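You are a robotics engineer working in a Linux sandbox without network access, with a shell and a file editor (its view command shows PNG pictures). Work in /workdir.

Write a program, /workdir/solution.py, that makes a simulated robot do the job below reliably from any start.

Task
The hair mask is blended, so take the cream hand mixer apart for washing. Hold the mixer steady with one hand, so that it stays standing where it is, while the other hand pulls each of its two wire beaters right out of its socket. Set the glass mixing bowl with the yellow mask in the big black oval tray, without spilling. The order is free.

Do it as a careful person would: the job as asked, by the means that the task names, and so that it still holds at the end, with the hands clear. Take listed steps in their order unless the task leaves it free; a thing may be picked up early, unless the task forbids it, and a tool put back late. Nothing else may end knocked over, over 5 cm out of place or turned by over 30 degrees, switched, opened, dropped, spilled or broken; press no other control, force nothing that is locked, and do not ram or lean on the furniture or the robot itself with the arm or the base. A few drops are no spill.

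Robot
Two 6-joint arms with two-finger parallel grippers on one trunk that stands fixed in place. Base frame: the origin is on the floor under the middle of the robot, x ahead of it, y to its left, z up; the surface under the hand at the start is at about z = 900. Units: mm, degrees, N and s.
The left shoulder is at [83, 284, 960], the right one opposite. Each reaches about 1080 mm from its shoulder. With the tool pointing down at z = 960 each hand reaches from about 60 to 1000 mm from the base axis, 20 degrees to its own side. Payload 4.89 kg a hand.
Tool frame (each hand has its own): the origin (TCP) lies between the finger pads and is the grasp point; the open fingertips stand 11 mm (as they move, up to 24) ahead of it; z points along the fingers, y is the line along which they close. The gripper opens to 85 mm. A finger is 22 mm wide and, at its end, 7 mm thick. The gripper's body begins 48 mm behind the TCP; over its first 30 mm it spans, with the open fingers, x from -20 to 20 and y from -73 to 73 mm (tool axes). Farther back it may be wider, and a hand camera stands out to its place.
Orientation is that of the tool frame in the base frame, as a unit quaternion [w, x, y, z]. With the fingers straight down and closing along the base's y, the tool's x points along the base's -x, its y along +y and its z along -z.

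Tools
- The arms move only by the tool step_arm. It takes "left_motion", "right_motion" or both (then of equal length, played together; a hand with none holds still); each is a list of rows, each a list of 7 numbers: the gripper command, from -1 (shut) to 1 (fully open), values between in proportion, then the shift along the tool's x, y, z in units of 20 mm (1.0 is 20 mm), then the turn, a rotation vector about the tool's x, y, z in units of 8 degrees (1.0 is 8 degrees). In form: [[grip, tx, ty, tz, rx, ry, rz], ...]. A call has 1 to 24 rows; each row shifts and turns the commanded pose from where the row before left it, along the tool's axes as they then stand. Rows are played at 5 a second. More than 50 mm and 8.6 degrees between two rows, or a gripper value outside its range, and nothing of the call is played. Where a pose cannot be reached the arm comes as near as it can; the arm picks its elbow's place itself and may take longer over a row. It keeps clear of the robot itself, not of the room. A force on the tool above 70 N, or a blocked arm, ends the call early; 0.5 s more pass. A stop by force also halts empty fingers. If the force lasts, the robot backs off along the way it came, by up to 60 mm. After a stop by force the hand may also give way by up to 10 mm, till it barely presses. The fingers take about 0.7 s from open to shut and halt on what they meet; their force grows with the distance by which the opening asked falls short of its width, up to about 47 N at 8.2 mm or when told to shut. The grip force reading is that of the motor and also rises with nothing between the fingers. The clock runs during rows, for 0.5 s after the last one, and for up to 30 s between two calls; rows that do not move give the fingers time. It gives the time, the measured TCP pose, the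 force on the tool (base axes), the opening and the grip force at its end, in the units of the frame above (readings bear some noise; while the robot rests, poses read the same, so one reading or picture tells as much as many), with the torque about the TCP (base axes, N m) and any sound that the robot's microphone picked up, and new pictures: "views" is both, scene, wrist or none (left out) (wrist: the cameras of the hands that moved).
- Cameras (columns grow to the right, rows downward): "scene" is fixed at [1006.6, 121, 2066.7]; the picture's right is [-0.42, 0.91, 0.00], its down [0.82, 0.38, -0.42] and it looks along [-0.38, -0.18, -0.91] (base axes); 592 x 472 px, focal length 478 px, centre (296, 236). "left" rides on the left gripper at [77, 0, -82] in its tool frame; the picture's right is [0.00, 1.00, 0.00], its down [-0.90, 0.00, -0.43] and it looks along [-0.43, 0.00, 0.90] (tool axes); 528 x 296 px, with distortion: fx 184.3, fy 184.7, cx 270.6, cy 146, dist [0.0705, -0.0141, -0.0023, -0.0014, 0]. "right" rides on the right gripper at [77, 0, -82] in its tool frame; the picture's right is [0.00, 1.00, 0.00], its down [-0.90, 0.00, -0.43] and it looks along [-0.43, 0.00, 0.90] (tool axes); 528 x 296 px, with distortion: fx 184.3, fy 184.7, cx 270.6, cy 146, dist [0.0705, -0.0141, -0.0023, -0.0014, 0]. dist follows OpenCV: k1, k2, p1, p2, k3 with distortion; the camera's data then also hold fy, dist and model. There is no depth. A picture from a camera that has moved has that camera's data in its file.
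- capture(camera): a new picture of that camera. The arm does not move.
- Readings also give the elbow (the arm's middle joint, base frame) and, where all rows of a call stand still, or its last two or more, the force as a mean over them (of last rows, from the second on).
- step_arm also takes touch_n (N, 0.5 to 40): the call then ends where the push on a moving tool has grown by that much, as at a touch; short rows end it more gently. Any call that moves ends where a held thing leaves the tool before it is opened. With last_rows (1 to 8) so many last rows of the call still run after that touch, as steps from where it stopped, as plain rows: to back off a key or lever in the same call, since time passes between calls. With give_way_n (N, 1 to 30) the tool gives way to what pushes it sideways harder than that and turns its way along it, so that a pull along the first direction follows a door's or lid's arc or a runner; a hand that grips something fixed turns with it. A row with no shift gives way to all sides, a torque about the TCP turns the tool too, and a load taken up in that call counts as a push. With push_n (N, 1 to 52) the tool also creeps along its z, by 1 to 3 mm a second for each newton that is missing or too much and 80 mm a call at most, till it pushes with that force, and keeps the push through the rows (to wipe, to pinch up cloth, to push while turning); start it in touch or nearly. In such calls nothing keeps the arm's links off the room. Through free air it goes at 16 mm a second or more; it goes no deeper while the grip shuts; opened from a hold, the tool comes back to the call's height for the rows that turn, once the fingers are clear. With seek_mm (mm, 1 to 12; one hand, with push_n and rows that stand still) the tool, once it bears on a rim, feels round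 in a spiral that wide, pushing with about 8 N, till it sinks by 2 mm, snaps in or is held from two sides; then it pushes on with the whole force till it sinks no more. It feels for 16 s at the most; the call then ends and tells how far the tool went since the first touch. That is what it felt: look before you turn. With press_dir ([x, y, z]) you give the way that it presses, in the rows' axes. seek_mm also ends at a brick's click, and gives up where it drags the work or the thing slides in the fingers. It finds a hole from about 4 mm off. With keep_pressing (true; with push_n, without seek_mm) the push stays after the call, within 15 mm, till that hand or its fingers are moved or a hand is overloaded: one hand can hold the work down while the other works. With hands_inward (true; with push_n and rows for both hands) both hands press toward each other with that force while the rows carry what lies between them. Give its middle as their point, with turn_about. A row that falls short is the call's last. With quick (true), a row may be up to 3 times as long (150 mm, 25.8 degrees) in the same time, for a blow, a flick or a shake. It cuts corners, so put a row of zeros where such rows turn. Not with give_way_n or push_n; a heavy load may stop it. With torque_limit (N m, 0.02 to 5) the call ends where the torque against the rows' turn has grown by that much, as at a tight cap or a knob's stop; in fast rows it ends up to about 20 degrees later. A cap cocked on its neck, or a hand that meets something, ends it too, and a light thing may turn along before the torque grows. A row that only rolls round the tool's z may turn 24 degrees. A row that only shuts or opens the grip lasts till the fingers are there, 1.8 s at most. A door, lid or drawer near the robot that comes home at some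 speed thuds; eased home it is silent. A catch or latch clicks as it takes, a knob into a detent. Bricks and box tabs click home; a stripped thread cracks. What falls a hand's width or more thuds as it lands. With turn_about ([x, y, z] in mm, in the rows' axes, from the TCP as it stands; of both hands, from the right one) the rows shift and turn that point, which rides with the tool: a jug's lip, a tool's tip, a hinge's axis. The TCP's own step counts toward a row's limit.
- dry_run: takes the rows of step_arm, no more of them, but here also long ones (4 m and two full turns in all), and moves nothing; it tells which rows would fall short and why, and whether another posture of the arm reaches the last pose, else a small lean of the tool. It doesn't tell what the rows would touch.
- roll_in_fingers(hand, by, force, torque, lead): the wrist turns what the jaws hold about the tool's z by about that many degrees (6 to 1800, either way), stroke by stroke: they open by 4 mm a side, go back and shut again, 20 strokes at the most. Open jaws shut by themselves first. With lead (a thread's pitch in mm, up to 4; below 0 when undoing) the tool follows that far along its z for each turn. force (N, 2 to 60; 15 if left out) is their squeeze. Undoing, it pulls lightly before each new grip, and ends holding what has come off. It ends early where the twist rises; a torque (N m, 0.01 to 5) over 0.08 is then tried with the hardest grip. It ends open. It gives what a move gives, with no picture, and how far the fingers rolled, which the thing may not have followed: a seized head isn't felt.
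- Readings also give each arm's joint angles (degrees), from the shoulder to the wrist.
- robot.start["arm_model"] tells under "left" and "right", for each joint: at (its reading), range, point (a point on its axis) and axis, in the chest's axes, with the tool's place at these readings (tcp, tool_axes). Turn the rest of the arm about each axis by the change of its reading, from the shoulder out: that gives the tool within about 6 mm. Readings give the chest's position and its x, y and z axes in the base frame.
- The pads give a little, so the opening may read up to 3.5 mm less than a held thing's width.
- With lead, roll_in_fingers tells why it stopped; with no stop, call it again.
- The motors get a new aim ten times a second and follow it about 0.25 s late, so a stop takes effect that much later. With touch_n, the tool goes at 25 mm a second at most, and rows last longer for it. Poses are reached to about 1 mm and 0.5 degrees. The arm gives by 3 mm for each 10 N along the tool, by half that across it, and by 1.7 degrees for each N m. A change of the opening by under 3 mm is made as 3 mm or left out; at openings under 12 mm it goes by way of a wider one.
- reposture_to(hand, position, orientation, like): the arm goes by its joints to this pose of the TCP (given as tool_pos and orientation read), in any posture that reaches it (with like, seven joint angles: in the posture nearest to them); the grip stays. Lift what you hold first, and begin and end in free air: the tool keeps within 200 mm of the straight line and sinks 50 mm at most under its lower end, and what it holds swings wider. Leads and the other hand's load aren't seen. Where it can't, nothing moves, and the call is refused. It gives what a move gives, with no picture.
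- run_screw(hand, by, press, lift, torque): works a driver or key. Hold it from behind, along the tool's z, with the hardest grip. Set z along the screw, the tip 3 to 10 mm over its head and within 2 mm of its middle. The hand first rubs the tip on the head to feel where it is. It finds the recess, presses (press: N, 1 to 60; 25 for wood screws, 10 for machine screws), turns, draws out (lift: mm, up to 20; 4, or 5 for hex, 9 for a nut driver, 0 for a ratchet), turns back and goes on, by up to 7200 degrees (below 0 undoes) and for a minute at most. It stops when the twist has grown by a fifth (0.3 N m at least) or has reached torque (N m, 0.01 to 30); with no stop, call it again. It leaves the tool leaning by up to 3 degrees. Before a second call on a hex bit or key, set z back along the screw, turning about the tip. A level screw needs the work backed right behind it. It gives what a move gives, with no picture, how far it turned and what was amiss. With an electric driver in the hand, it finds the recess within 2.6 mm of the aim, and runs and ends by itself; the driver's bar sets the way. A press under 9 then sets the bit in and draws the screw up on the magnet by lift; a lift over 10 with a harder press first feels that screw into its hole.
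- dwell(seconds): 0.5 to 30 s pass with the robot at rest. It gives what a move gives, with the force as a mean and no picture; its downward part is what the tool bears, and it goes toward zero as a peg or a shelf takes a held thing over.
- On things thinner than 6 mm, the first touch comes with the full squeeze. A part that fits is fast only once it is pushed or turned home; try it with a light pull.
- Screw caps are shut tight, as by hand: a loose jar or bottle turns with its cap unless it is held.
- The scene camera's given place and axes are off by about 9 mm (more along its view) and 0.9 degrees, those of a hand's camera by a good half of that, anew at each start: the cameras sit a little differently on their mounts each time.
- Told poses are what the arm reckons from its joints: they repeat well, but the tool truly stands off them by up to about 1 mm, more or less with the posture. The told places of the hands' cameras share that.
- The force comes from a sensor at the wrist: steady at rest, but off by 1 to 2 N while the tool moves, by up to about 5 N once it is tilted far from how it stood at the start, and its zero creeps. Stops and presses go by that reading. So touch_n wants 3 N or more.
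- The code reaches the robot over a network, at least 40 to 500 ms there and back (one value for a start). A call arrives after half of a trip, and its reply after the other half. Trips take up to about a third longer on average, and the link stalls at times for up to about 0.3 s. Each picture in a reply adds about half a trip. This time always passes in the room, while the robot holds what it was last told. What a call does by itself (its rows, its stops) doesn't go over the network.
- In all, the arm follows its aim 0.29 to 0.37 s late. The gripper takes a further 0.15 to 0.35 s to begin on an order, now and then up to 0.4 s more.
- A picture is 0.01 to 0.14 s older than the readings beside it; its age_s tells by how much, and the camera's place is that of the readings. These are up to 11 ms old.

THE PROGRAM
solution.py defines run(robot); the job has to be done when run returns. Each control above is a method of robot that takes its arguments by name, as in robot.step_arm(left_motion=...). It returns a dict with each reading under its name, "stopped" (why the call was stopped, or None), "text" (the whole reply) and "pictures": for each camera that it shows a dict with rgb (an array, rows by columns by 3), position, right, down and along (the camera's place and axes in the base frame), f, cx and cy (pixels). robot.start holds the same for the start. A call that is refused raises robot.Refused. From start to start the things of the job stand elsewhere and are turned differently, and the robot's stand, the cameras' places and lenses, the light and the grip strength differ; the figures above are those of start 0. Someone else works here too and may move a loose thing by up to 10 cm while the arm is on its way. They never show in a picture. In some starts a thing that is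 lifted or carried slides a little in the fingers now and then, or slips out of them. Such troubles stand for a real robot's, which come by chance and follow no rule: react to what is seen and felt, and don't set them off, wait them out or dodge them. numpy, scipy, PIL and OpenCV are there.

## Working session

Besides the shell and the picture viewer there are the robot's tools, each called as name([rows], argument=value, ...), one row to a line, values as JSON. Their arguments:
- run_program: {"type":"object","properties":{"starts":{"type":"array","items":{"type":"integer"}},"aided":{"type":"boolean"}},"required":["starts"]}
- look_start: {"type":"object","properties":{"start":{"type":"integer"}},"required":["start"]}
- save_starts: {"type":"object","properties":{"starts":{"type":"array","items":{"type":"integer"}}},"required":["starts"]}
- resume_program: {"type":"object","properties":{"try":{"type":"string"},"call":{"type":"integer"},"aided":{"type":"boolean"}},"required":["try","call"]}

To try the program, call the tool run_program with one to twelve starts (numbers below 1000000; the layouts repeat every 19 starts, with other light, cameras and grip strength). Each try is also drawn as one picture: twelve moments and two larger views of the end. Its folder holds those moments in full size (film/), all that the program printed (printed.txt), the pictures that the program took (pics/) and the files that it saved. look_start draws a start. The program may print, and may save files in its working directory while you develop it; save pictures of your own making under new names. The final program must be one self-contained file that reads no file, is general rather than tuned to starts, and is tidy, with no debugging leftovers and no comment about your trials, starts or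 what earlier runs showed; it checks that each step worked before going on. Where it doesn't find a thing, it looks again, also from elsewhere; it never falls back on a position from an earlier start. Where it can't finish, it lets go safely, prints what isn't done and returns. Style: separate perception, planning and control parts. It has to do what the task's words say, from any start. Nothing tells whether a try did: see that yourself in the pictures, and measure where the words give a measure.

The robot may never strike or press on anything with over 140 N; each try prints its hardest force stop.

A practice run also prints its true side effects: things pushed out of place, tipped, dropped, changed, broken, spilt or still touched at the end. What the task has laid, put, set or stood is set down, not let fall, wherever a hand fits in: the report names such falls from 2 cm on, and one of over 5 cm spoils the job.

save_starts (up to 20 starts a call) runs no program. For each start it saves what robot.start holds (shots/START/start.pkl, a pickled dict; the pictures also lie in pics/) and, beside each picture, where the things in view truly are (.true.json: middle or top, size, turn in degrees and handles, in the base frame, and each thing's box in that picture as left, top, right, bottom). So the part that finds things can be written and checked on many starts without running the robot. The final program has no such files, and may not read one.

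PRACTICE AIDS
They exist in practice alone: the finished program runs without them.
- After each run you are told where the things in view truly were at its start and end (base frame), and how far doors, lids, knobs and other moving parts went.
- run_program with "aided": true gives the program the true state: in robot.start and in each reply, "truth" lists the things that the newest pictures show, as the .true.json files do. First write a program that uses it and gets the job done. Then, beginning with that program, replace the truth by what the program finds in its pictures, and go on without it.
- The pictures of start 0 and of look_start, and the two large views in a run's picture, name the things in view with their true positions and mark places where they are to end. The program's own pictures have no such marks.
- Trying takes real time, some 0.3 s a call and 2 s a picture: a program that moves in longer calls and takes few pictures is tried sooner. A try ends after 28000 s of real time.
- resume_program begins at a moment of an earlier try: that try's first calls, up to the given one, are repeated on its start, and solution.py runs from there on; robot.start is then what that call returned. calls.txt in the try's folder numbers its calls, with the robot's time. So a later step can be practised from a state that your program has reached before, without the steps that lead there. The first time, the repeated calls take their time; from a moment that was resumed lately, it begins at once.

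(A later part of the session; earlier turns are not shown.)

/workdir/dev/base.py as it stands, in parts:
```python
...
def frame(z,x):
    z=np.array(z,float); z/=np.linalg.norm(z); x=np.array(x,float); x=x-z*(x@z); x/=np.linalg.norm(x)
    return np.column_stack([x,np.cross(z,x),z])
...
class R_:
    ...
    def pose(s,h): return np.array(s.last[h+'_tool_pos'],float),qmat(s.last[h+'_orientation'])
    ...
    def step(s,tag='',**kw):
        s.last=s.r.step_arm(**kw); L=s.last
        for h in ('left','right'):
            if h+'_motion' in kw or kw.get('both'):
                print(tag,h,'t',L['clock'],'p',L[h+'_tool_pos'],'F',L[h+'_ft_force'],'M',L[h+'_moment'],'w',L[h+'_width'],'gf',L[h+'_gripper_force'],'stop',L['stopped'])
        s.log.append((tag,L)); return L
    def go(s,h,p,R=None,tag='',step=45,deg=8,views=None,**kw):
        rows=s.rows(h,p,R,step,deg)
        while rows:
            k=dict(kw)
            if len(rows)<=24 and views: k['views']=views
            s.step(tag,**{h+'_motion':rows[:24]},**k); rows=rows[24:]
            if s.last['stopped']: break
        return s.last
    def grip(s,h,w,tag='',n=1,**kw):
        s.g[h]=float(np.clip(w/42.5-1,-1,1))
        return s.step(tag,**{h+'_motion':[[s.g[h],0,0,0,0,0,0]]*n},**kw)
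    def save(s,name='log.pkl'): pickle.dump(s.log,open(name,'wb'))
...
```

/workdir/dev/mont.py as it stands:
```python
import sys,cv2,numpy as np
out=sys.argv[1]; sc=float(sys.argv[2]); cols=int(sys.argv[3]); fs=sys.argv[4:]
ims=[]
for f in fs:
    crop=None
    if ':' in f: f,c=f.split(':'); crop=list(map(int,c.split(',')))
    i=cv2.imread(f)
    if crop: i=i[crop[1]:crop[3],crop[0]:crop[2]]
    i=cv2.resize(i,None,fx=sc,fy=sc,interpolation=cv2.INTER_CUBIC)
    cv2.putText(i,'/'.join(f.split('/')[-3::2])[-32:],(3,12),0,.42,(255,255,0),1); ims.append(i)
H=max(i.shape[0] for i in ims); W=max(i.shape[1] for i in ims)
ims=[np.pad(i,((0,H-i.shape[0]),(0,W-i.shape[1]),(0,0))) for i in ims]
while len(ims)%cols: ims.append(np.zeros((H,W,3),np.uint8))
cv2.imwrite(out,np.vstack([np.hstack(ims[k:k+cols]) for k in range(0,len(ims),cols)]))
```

View /workdir/tmp/a.png

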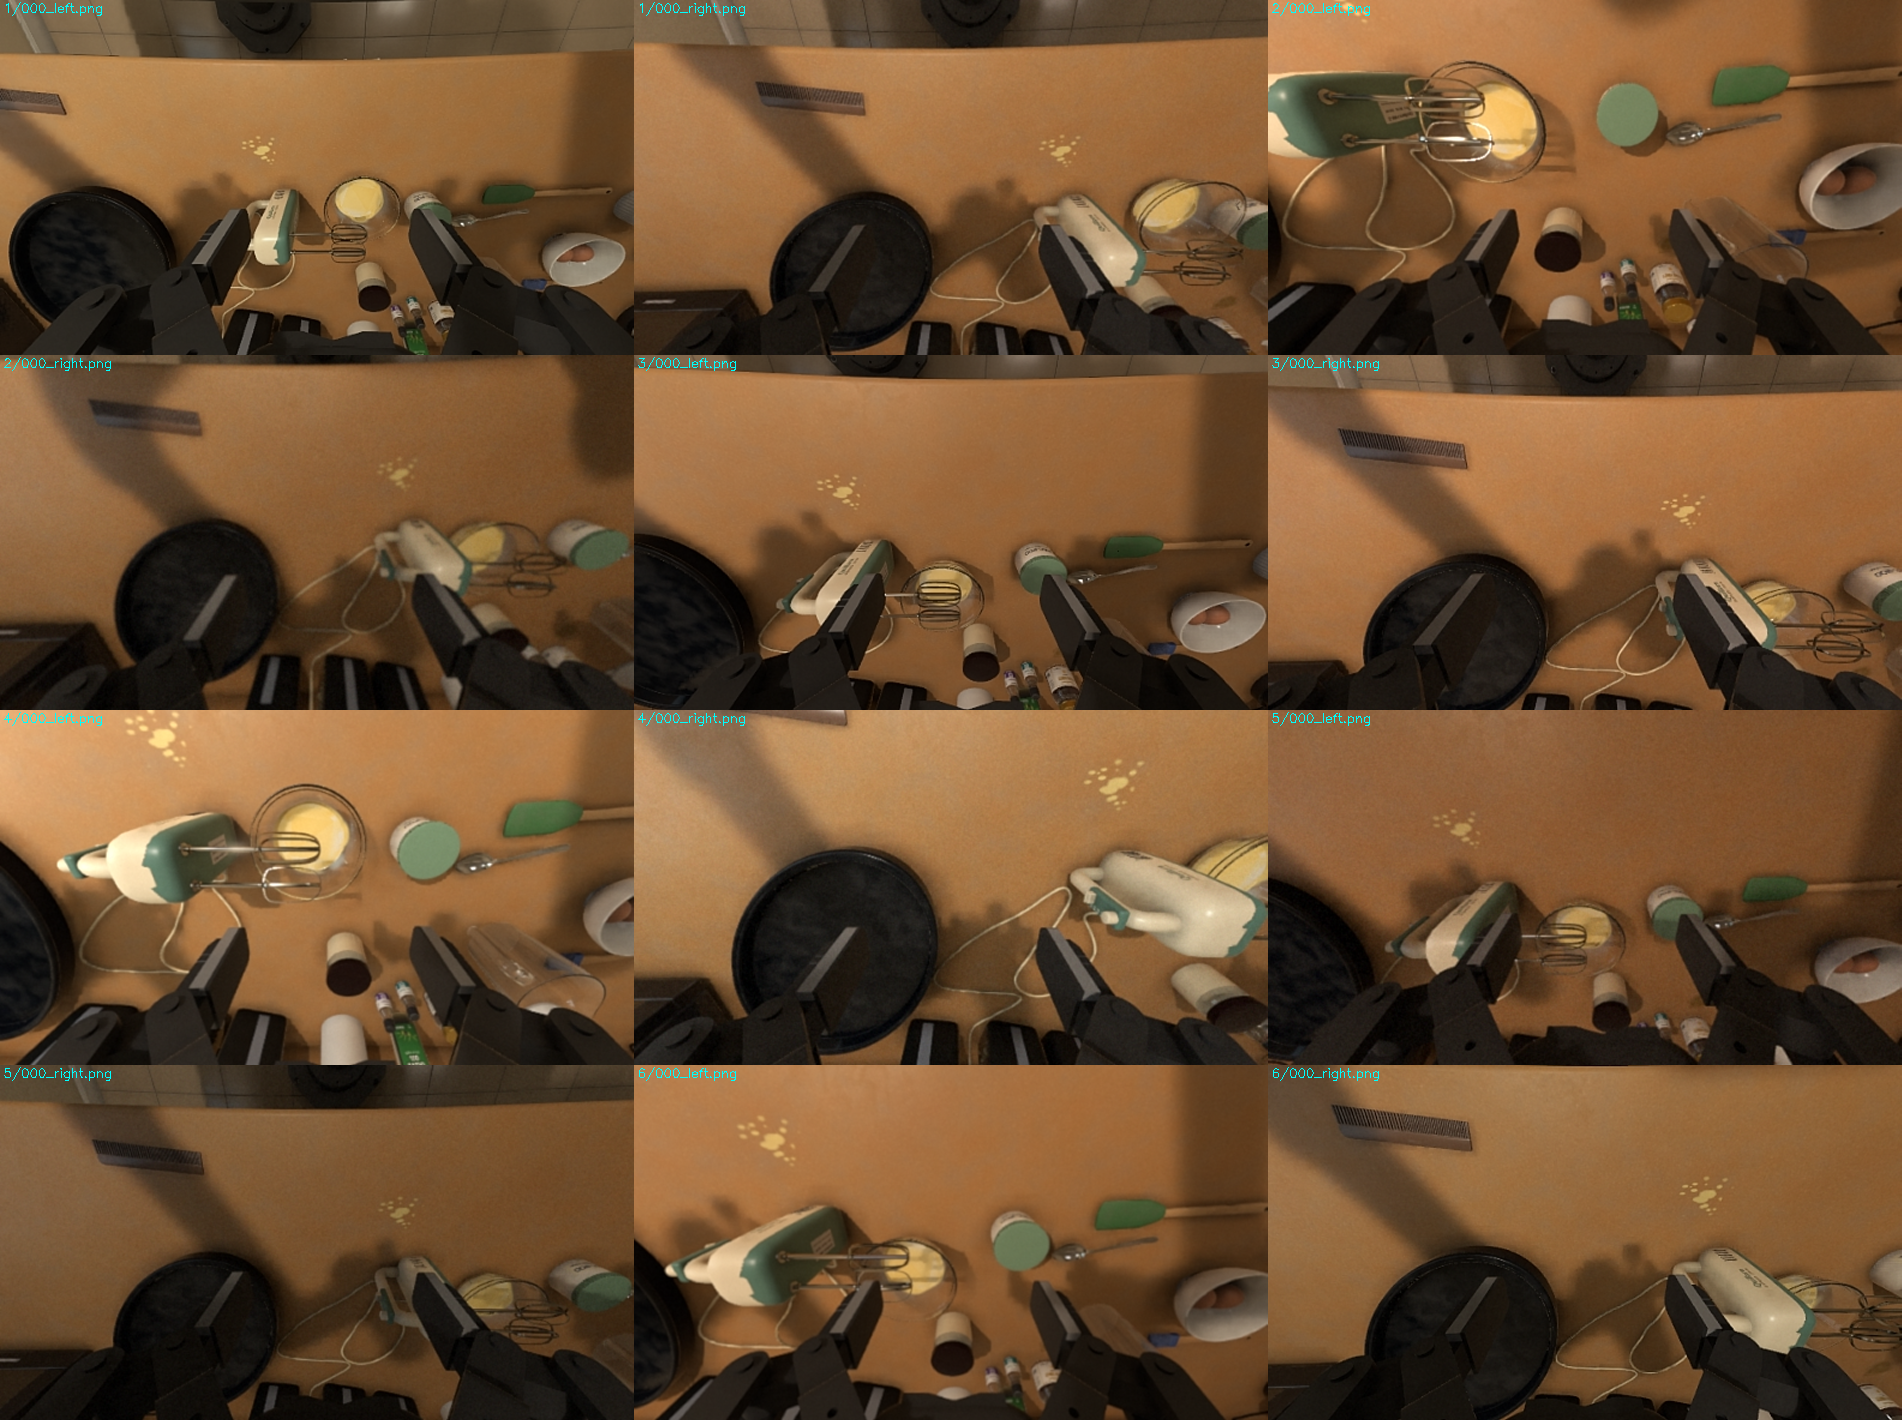

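View /workdir/tmp/b.png

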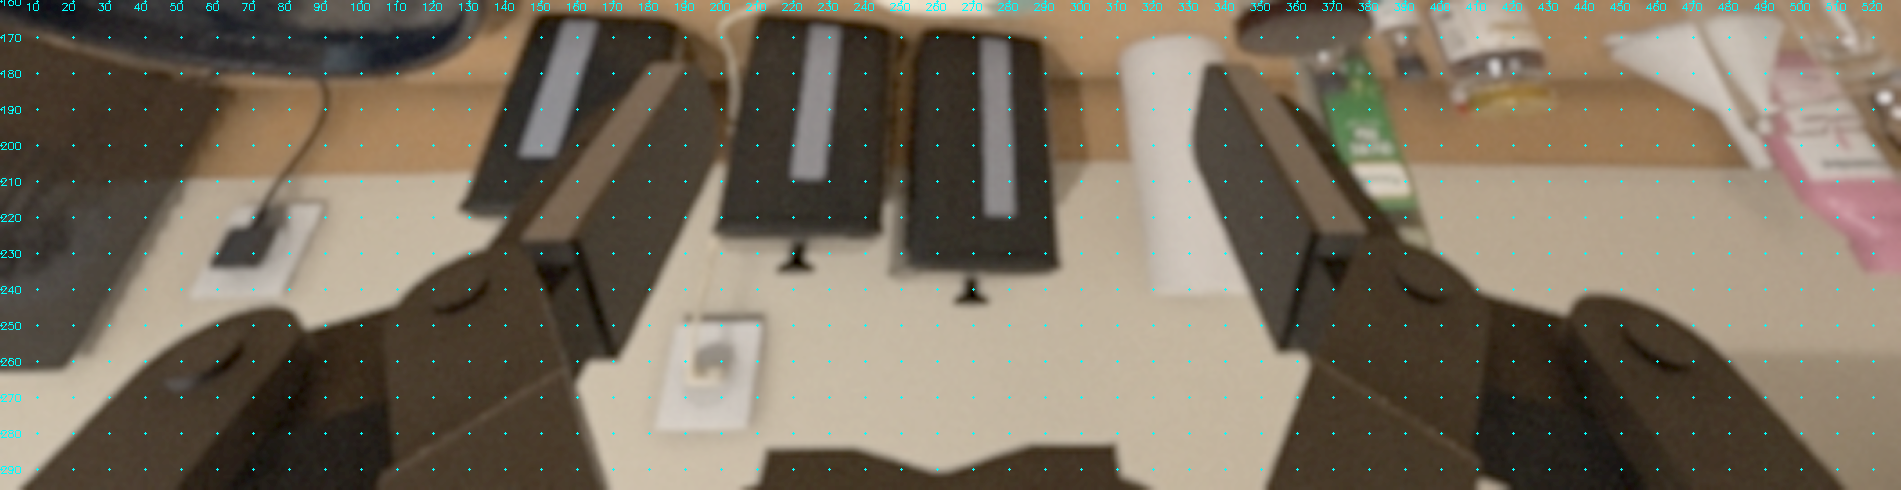

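```bash
cd /workdir; cat > dev/cam0.py <<'EOF'
import numpy as np,pickle,cv2
from scipy.spatial.transform import Rotation as Rot
from scipy.optimize import least_squares
np.set_printoptions(precision=2,suppress=True,linewidth=160)
def qmat(q): return Rot.from_quat([q[1],q[2],q[3],q[0]]).as_matrix()
class Cam:
    def __init__(s,pic,m=np.zeros(6)):
        s.pic=pic; R=np.column_stack([pic['right'],pic['down'],pic['along']])
        s.p=np.array(pic['position'])+R@m[:3]; s.R=R@Rot.from_rotvec(np.radians(m[3:])).as_matrix()
        s.K=np.array([[pic['f'],0,pic['cx']],[0,pic.get('fy',pic['f']),pic['cy']],[0,0,1.]]); s.d=np.array(pic.get('dist',np.zeros(5)),float)
    def proj(s,P):
        Q=(np.array(P,float).reshape(-1,3)-s.p)@s.R
        return cv2.projectPoints(Q,np.zeros(3),np.zeros(3),s.K,s.d)[0].reshape(-1,2)
    def ray(s,uv):
        n=cv2.undistortPoints(np.array(uv,float).reshape(-1,1,2),s.K,s.d).reshape(-1,2)
        return np.c_[n,np.ones(len(n))]@s.R.T
    def plane(s,uv,ax,val):
        r=s.ray(uv); return s.p+r*((val-s.p[ax])/r[:,ax])[:,None]
def rect(cam,o,a,b,na,nb,res):
    A,B=np.meshgrid(np.arange(na)*res,np.arange(nb)*res)
    P=np.array(o)+A[...,None]*np.array(a)+B[...,None]*np.array(b)
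    uv=cam.proj(P).reshape(nb,na,2).astype(np.float32)
    return cv2.remap(cam.pic['rgb'],uv[...,0],uv[...,1],cv2.INTER_CUBIC)
EOF
cd dev; cat > m0.py <<'EOF'
from cam0 import *
L=dict(pickle.load(open('../runs/002_start0/log.pkl','rb')))
r=L['side0']; pic=r['pictures']['left']; p=np.array(r['left_tool_pos']); R=qmat(r['left_orientation'])
print(R.T@(pic['position']-p), R.T@np.column_stack([pic['right'],pic['down'],pic['along']]))
uv=np.array([(190,177),(198,200),(162,226),(172,259.5),(180,177),(146,226),(335,177),(331,199),(366,224.5),(355,257),(346,177),(380,224.5)])
def pts(z0=11,z1=-26.5,t=7): return np.array([(x,s*y,z) for s in(-1,1) for x,y,z in [(11,42.55,z0),(-11,42.55,z0),(11,42.55,z1),(-11,42.55,z1),(11,42.55+t,z0),(11,42.55+t,z1)]])
f=lambda m:np.r_[(Cam(pic,m[:6]).proj(p+pts(11,m[6],m[7])@R.T)-uv).ravel(),m[:3]/3*.5,m[3:6]/.4*.5]
s=least_squares(f,np.r_[np.zeros(6),-26.5,7]); print(s.x,s.fun)
m=s.x[:6]
ims=[]
def lab(i,o,a,b,res):
    i=i.copy()
    for k in range(0,i.shape[1],int(20/res)):
        cv2.putText(i,str(int(np.dot(o,np.abs(a))+k*res*np.sum(a))),(k,10),0,.35,(0,255,255),1)
        for j in range(0,i.shape[0],int(20/res)): cv2.circle(i,(k,j),1,(0,255,255),-1)
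    for j in range(0,i.shape[0],int(20/res)): cv2.putText(i,str(int(np.dot(o,np.abs(b))+j*res*np.sum(b))),(0,j+4),0,.35,(0,255,255),1)
    return i
for tag in ['top0','top1','top2','top3','top4']:
    o,a,b=(540,20,1051),(0,1,0),(1,0,0)
    ims.append(lab(rect(Cam(L[tag]['pictures']['left'],m),o,a,b,900,330,1/2.75),o,a,b,1/2.75))
o,a,b=(595.5,20,1090),(0,1,0),(0,0,-1)
s=lab(rect(Cam(L['side0']['pictures']['left'],m),o,a,b,900,660,1/2.75),o,a,b,1/2.75)
cv2.imwrite('../tmp/a.png',np.hstack([np.vstack(ims[:4]),np.vstack([ims[4],s,0*ims[0]])])[...,::-1])
EOF
python3 m0.py
```

```text
[ 76.49   1.21 -82.51] [[ 0.   -0.9  -0.43]
 [ 1.    0.    0.  ]
 [ 0.   -0.43  0.9 ]]
[ -1.01  -1.43   2.94  -1.63   1.47  -0.2  -23.76   6.15] [ 2.28 -1.77  0.18  3.67 -0.92  0.06  0.28  0.31  1.31 -1.69 -0.84  0.56  1.41 -1.94 -0.4   3.86 -1.15 -0.44 -0.86 -0.01  0.76 -1.89 -0.47 -0.24 -0.17 -0.24
  0.49 -2.03  1.84 -0.25]
```

View /workdir/tmp/a.png

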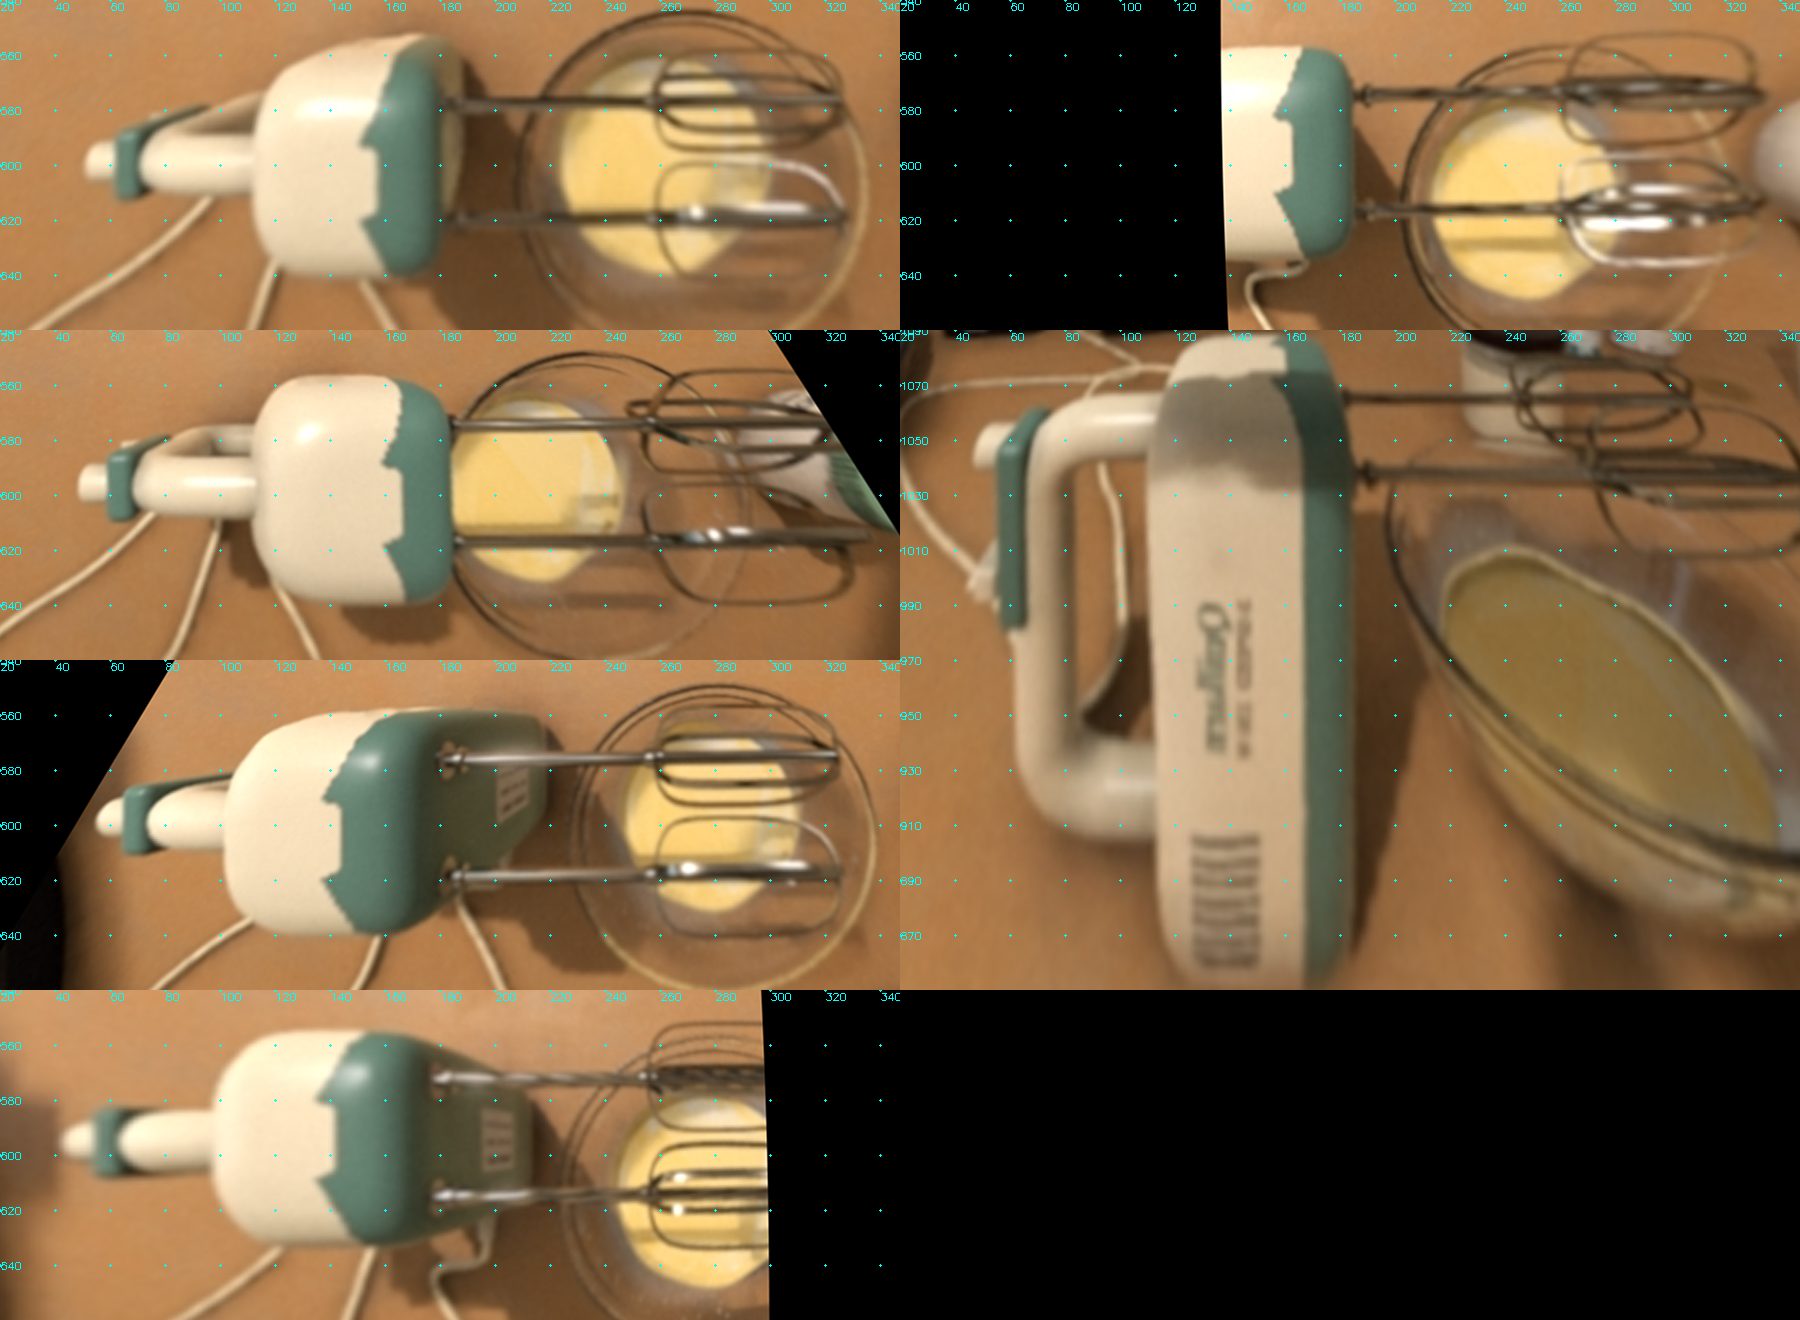

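```bash
cd /workdir/dev; cat > m1.py <<'EOF'
from cam0 import *
L=dict(pickle.load(open('../runs/002_start0/log.pkl','rb')))
m=np.array([-1.01,-1.43,2.94,-1.63,1.47,-0.2])
t=np.linspace(0,2*np.pi,40)
def circ(r,z,c=(625,292)): return np.c_[c[0]+r*np.cos(t),c[1]+r*np.sin(t),0*t+z]
ims=[]
for tag,box in [('side1',(190,20,360,150)),('side0',(290,15,460,145)),('top2',(210,30,380,160)),('top0',(240,40,410,170))]:
    c=Cam(L[tag]['pictures']['left'],m); sc=5
    i=cv2.resize(c.pic['rgb'][box[1]:box[3],box[0]:box[2]],None,fx=sc,fy=sc,interpolation=cv2.INTER_CUBIC)
    for r,z,col in [(82,974,(255,0,0)),(50,922,(0,0,255)),(40,900,(0,255,0)),(75,950,(0,255,255))]:
        for u in c.proj(circ(r,z)): cv2.circle(i,tuple(((u-box[:2]+.5)*sc).astype(int)),2,col,-1)
    ims.append(i)
cv2.imwrite('../tmp/a.png',np.vstack([np.hstack(ims[:2]),np.hstack(ims[2:])])[...,::-1])
for t in L['tray']['truth']:
    if 'tray' in t['name'] or 'canister' in t['name']: print(t)
EOF
python3 m1.py; cd ..; python3 dev/mont.py tmp/b.png 1.5 2 runs/002_start0/pics/019_right.png runs/002_start0/pics/019_scene.png
```

```text
{'name': 'black tray', 'top': [808.0, -374.0, 904.0], 'size': [309.0, 199.0], 'yaw': -28.0}
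{'name': 'black oval tray', 'centre': [808.0, -374.0, 920.0], 'size': [564.0, 364.0, 41.0], 'yaw': -28.0, 'tilt': 0, 'foot_top_z': [900.0, 941.0]}
{'name': 'lid of the small black canister', 'centre': [1058.0, -196.0, 1076.0], 'size': [134.0, 123.0, 45.0], 'yaw': -98.0, 'tilt': 0, 'foot_top_z': [1054.0, 1099.0]}
{'name': 'small black canister', 'centre': [1058.0, -196.0, 980.0], 'size': [132.0, 121.0, 160.0], 'yaw': -98.0, 'tilt': 0, 'foot_top_z': [900.0, 1060.0]}
```

View /workdir/tmp/a.png

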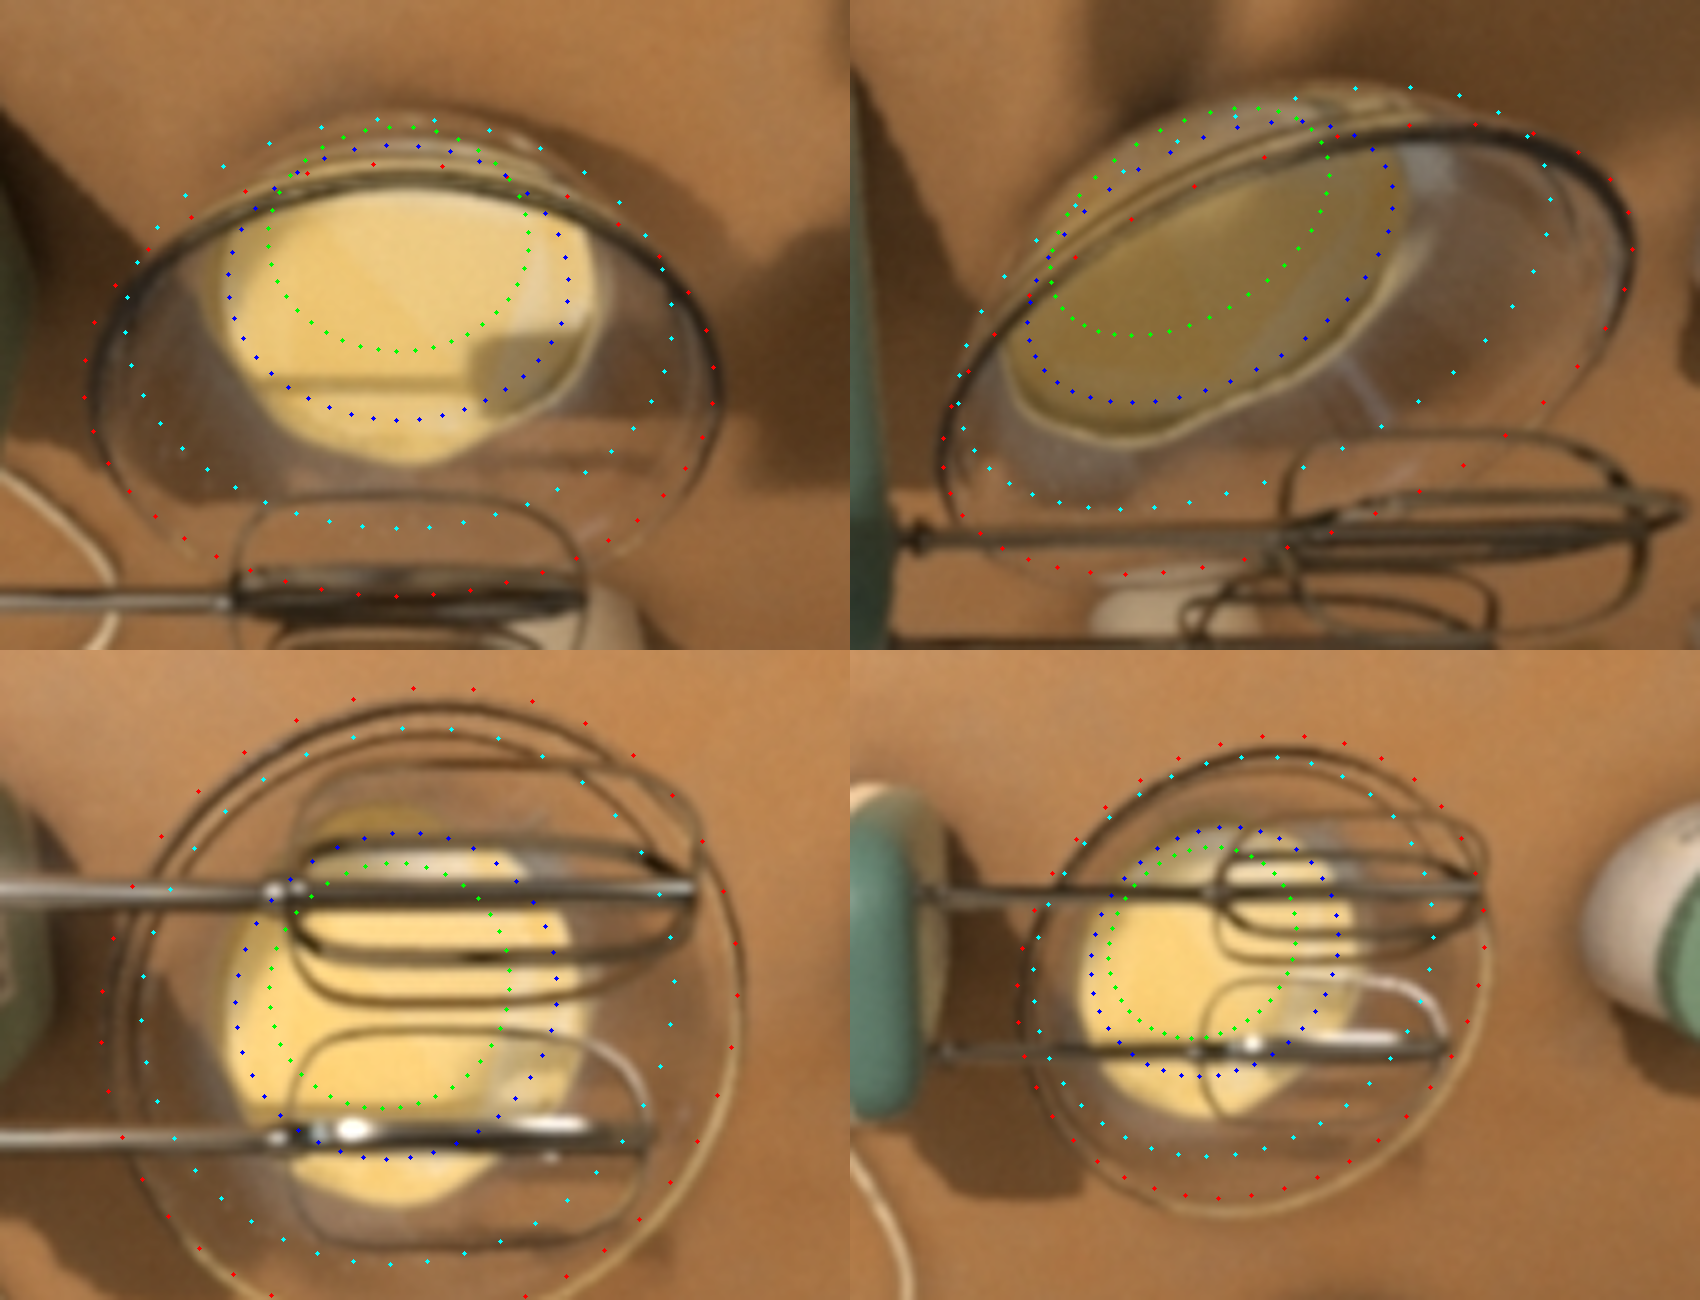

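View /workdir/tmp/b.png

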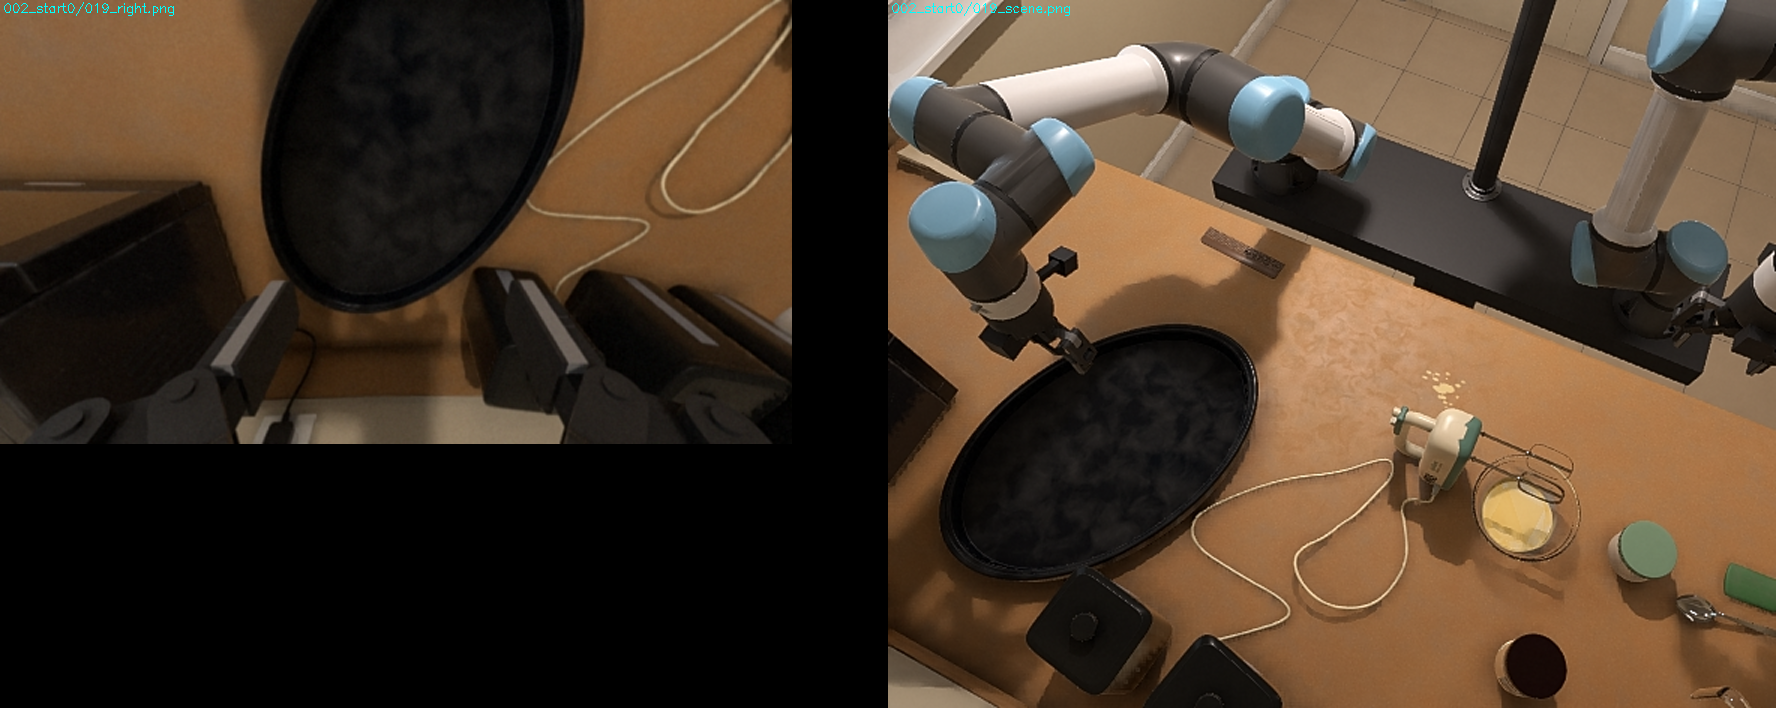

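```bash
cd /workdir; cat dev/base.py > solution.py; cat >> solution.py <<'EOF'
def tr(r,*names):
    for t in r.last.get('truth',[]):
        if any(n in t['name'] for n in names): print('     ',t['name'],t.get('centre'),t.get('yaw'),t.get('tilt'),t.get('foot_top_z'))
def run(robot):
    r=R_(robot); T={t['name']:t for t in robot.start['truth']}
    s=np.array(T['hand mixer']['centre'])+[-8.5,63,63]; b=np.array(T['glass mixing bowl']['centre']); tray=np.array(T['black tray']['top'])
    r.log.append(('start',robot.start))
    RR=frame([0,0,-1],[0,-1,0]); RL=frame([0,0,-1],[0,1,0])
    h=s+[0,-92,4]
    r.go('right',h+[0,0,90],RR,tag='over handle',views='wrist'); r.grip('right',50)
    r.go('right',h,RR,tag='at handle',step=25,views='wrist')
    r.grip('right',0,tag='hold',views='both'); tr(r,'mixer')
    for k,dx in enumerate((-21.5,21.5)):
        g=s+[dx,58,13]
        r.go('left',g+[0,0,70],RL,tag='over shaft',views='wrist'); r.grip('left',28)
        r.go('left',g,RL,tag='at shaft',step=20,views='wrist')
        r.grip('left',0,tag='grip',views='wrist',both=True) if 0 else r.grip('left',0,tag='grip',views='wrist')
        for j in range(8):
            r.step('pull',left_motion=[[-1,.2,0,0,0,0,0]]); print('    right F',r.last['right_ft_force'],r.last['right_moment'],r.last['right_tool_pos'])
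        r.go('left',g+[0,55,0],RL,tag='out',step=10,views='both'); tr(r,'mixer','beater')
        q=np.array([s[0]-220+70*k,s[1]+300,1064])
        t=np.radians(7); RT=frame([0,np.sin(t),-np.cos(t)],[0,1,0])
        r.go('left',q,RT,tag='carry',views='wrist')
        r.go('left',[*q[:2],945],RT,tag='lower',views='wrist')
        r.go('left',[*q[:2],915],RT,tag='touch',step=4,touch_n=3,views='wrist'); tr(r,'beater')
        r.grip('left',30,tag='open',views='wrist'); tr(r,'beater')
        r.go('left',[*q[:2],1100],RT,tag='up',views='both'); tr(r,'beater')
    r.go('left',[400,600,1250],frame([0,0,-1],[-1,0,0]),tag='park')
    r.grip('right',50); r.go('right',h+[0,0,100],RR,tag='off handle',views='both'); tr(r,'mixer','bowl')
    a=np.radians(200); u=np.array([np.cos(a),np.sin(a),0]); t=np.radians(22)
    RB=frame(-np.sin(t)*u+[0,0,-np.cos(t)],np.cross(u,[0,0,1]))
    g=np.array([b[0],b[1],971])+81*u
    r.go('right',g-170*RB[:,2],RB,tag='over bowl',views='wrist'); r.grip('right',36)
    r.go('right',g-50*RB[:,2],RB,tag='near bowl',views='wrist')
    r.go('right',g,RB,tag='at bowl',step=15,views='wrist')
    r.grip('right',0,tag='grip',views='both'); tr(r,'bowl')
    r.go('right',g+[0,0,18],RB,tag='lift',step=6,views='both'); tr(r,'bowl')
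    off=g-[b[0],b[1],900]
    for p in [(s[0]-155,b[1],918),(s[0]-155,s[1]-260,918),(s[0]-155,s[1]-260,955),(tray[0],tray[1],955),(tray[0],tray[1],915)]:
        r.go('right',off+p,RB,tag='carry',step=25,views='both'); tr(r,'bowl')
    r.go('right',off+[tray[0],tray[1],895],RB,tag='touch',step=3,touch_n=4,views='both'); tr(r,'bowl')
    r.grip('right',36,tag='open',views='both'); tr(r,'bowl')
    r.go('right',r.pose('right')[0]-120*RB[:,2],RB,tag='away',views='both'); tr(r,'bowl')
    r.save()
EOF
```

```text
(no output)
```

run_program(starts=[0], aided=true)

```text
start 0: the program ran to its end; ended at 101 s after 57 calls; force stops 0; side effects: none; picture: runs/003_start0/film.png
truly, at the start (base frame, mm): hand mixer middle [604.0, 117.0, 988.0], turned -88.0 degrees; glass mixing bowl middle [625.0, 292.0, 937.0], turned 98.0 degrees; black tray top [808.0, -374.0, 904.0], turned -28.0 degrees; left beater middle [574.0, 242.0, 1051.0], turned 90.0 degrees; right beater middle [617.0, 242.0, 1051.0], turned 90.0 degrees; mixer eject button middle [595.0, 53.0, 1044.0], slid to -0.0 (shut 0.0, open 7.0); green lid of the storage pot middle [605.0, 485.0, 962.0], turned -84.0 degrees; white storage pot middle [605.0, 485.0, 933.0], turned -84.0 degrees; comb middle [360.0, -360.0, 902.0], turned -95.0 degrees
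truly, at the end (base frame, mm): hand mixer middle [605.0, 118.0, 988.0], turned -89.0 degrees; glass mixing bowl middle [813.0, -374.0, 941.0], turned 96.0 degrees; black tray top [808.0, -374.0, 904.0], turned -28.0 degrees; black oval tray middle [808.0, -374.0, 920.0], turned -28.0 degrees; left beater middle [378.0, 484.0, 912.0], turned -17.0 degrees; right beater middle [446.0, 484.0, 912.0], turned -161.0 degrees; green lid of the storage pot middle [605.0, 485.0, 962.0], turned -84.0 degrees; comb middle [360.0, -360.0, 902.0], turned -95.0 degrees; white storage pot middle [605.0, 485.0, 933.0], turned -84.0 degrees; silicone spatula middle [568.0, 760.0, 906.0], turned -87.0 degrees; spoon middle [635.0, 655.0, 909.0], turned -82.0 degrees; lid of the small black canister middle [1058.0, -196.0, 1076.0], turned -98.0 degrees; small black canister middle [1058.0, -196.0, 980.0], turned -98.0 degrees
truly, parts that move: mixer eject button slides from 0 (shut) to 7 (open) mm: -0 at the start, -0 to -0 on the way, -0 at the end; mixer speed slider slides from 0 (shut) to 24 (open) mm: -0 at the start, -0 to -0 on the way, -0 at the end; left mixer spindle turns from 0 (shut) to 360 (open) degrees: 0 at the start, -0.1 to 0 on the way, -0.1 at the end; right mixer spindle turns from 0 (shut) to 360 (open) degrees: 0 at the start, 0 to 0.1 on the way, 0.1 at the end
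eed slider [593.0, 52.0, 1001.0] None None None
      mixer cord [872.0, -17.0, 933.0] None None None
over bowl right t 73.9 p [488.5, 242.3, 1129.0] F [-1.4, -0.2, -0.4] M [0.06, -0.15, -0.02] w 50.4 gf 0.1 stop None
 right t 75.3 p [488.6, 242.3, 1128.8] F [-1.2, -0.3, -0.2] M [0.08, -0.13, -0.01] w 36.4 gf 0.0 stop None
near bowl right t 76.8 p [531.8, 258.5, 1017.8] F [-1.4, -0.3, -0.6] M [0.07, -0.16, -0.01] w 36.4 gf 0.0 stop None
at bowl right t 78.4 p [548.9, 263.9, 971.5] F [-1.5, 0.0, -0.2] M [0.04, -0.17, -0.04] w 36.4 gf 0.1 stop None
grip right t 80.1 p [548.7, 263.7, 970.2] F [-2.2, 0.4, 0.2] M [-0.07, 0.13, -0.01] w 4.9 gf 44.8 stop None
      glass mixing bowl [626.0, 291.0, 938.0] 97.0 1 [899.0, 977.0]
lift right t 82.1 p [548.6, 264.0, 988.5] F [-1.4, 0.2, -4.6] M [-0.11, 0.19, -0.04] w 4.9 gf 44.9 stop None
      glass mixing bowl [629.0, 292.0, 950.0] 97.0 1 [910.0, 989.0]
carry right t 84.6 p [364.7, 263.4, 988.0] F [-1.2, -0.2, -4.9] M [-0.06, 0.23, -0.02] w 4.9 gf 45.2 stop None
      glass mixing bowl [445.0, 291.0, 950.0] 97.0 2 [909.0, 990.0]
carry right t 88.6 p [364.7, -106.9, 987.6] F [-1.2, -0.1, -5.1] M [-0.08, 0.21, -0.04] w 4.9 gf 44.4 stop None
      glass mixing bowl [445.0, -79.0, 949.0] 97.0 1 [909.0, 988.0]
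carry right t 89.9 p [364.4, -107.7, 1027.0] F [-1.5, -0.7, -4.8] M [0.0, 0.18, 0.0] w 4.9 gf 44.5 stop None
      glass mixing bowl [444.0, -80.0, 988.0] 97.0 1 [949.0, 1027.0]
carry right t 94.7 p [731.0, -403.1, 1023.9] F [-1.0, -0.4, -4.9] M [-0.05, 0.24, 0.0] w 4.9 gf 44.6 stop None
      glass mixing bowl [811.0, -376.0, 985.0] 96.0 1 [946.0, 1025.0]
carry right t 96.0 p [731.8, -401.6, 986.5] F [-1.3, -0.2, -3.8] M [-0.07, 0.25, 0.0] w 4.9 gf 44.7 stop None
      glass mixing bowl [812.0, -375.0, 947.0] 96.0 1 [908.0, 986.0]
touch right t 97.8 p [732.5, -402.0, 980.8] F [-1.8, -0.2, -2.8] M [-0.04, 0.07, -0.02] w 4.9 gf 44.6 stop stopped in row 5 (right hand): the force on the tool changed by as much as was asked; the commanded pose now lies on the row's line, as far along as the tool got
      glass mixing bowl [812.0, -374.0, 943.0] 97.0 2 [903.0, 982.0]
open right t 99.5 p [732.5, -401.9, 980.8] F [-1.3, 0.2, -0.4] M [0.01, -0.15, -0.03] w 36.0 gf 0.0 stop None
      glass mixing bowl [813.0, -374.0, 941.0] 96.0 0 [904.0, 979.0]
away right t 101.1 p [690.2, -417.0, 1091.4] F [-1.1, -0.8, -0.6] M [0.14, -0.14, 0.0] w 36.0 gf 0.1 stop None
      glass mixing bowl [813.0, -374.0, 941.0] 96.0 0 [904.0, 979.0]
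```

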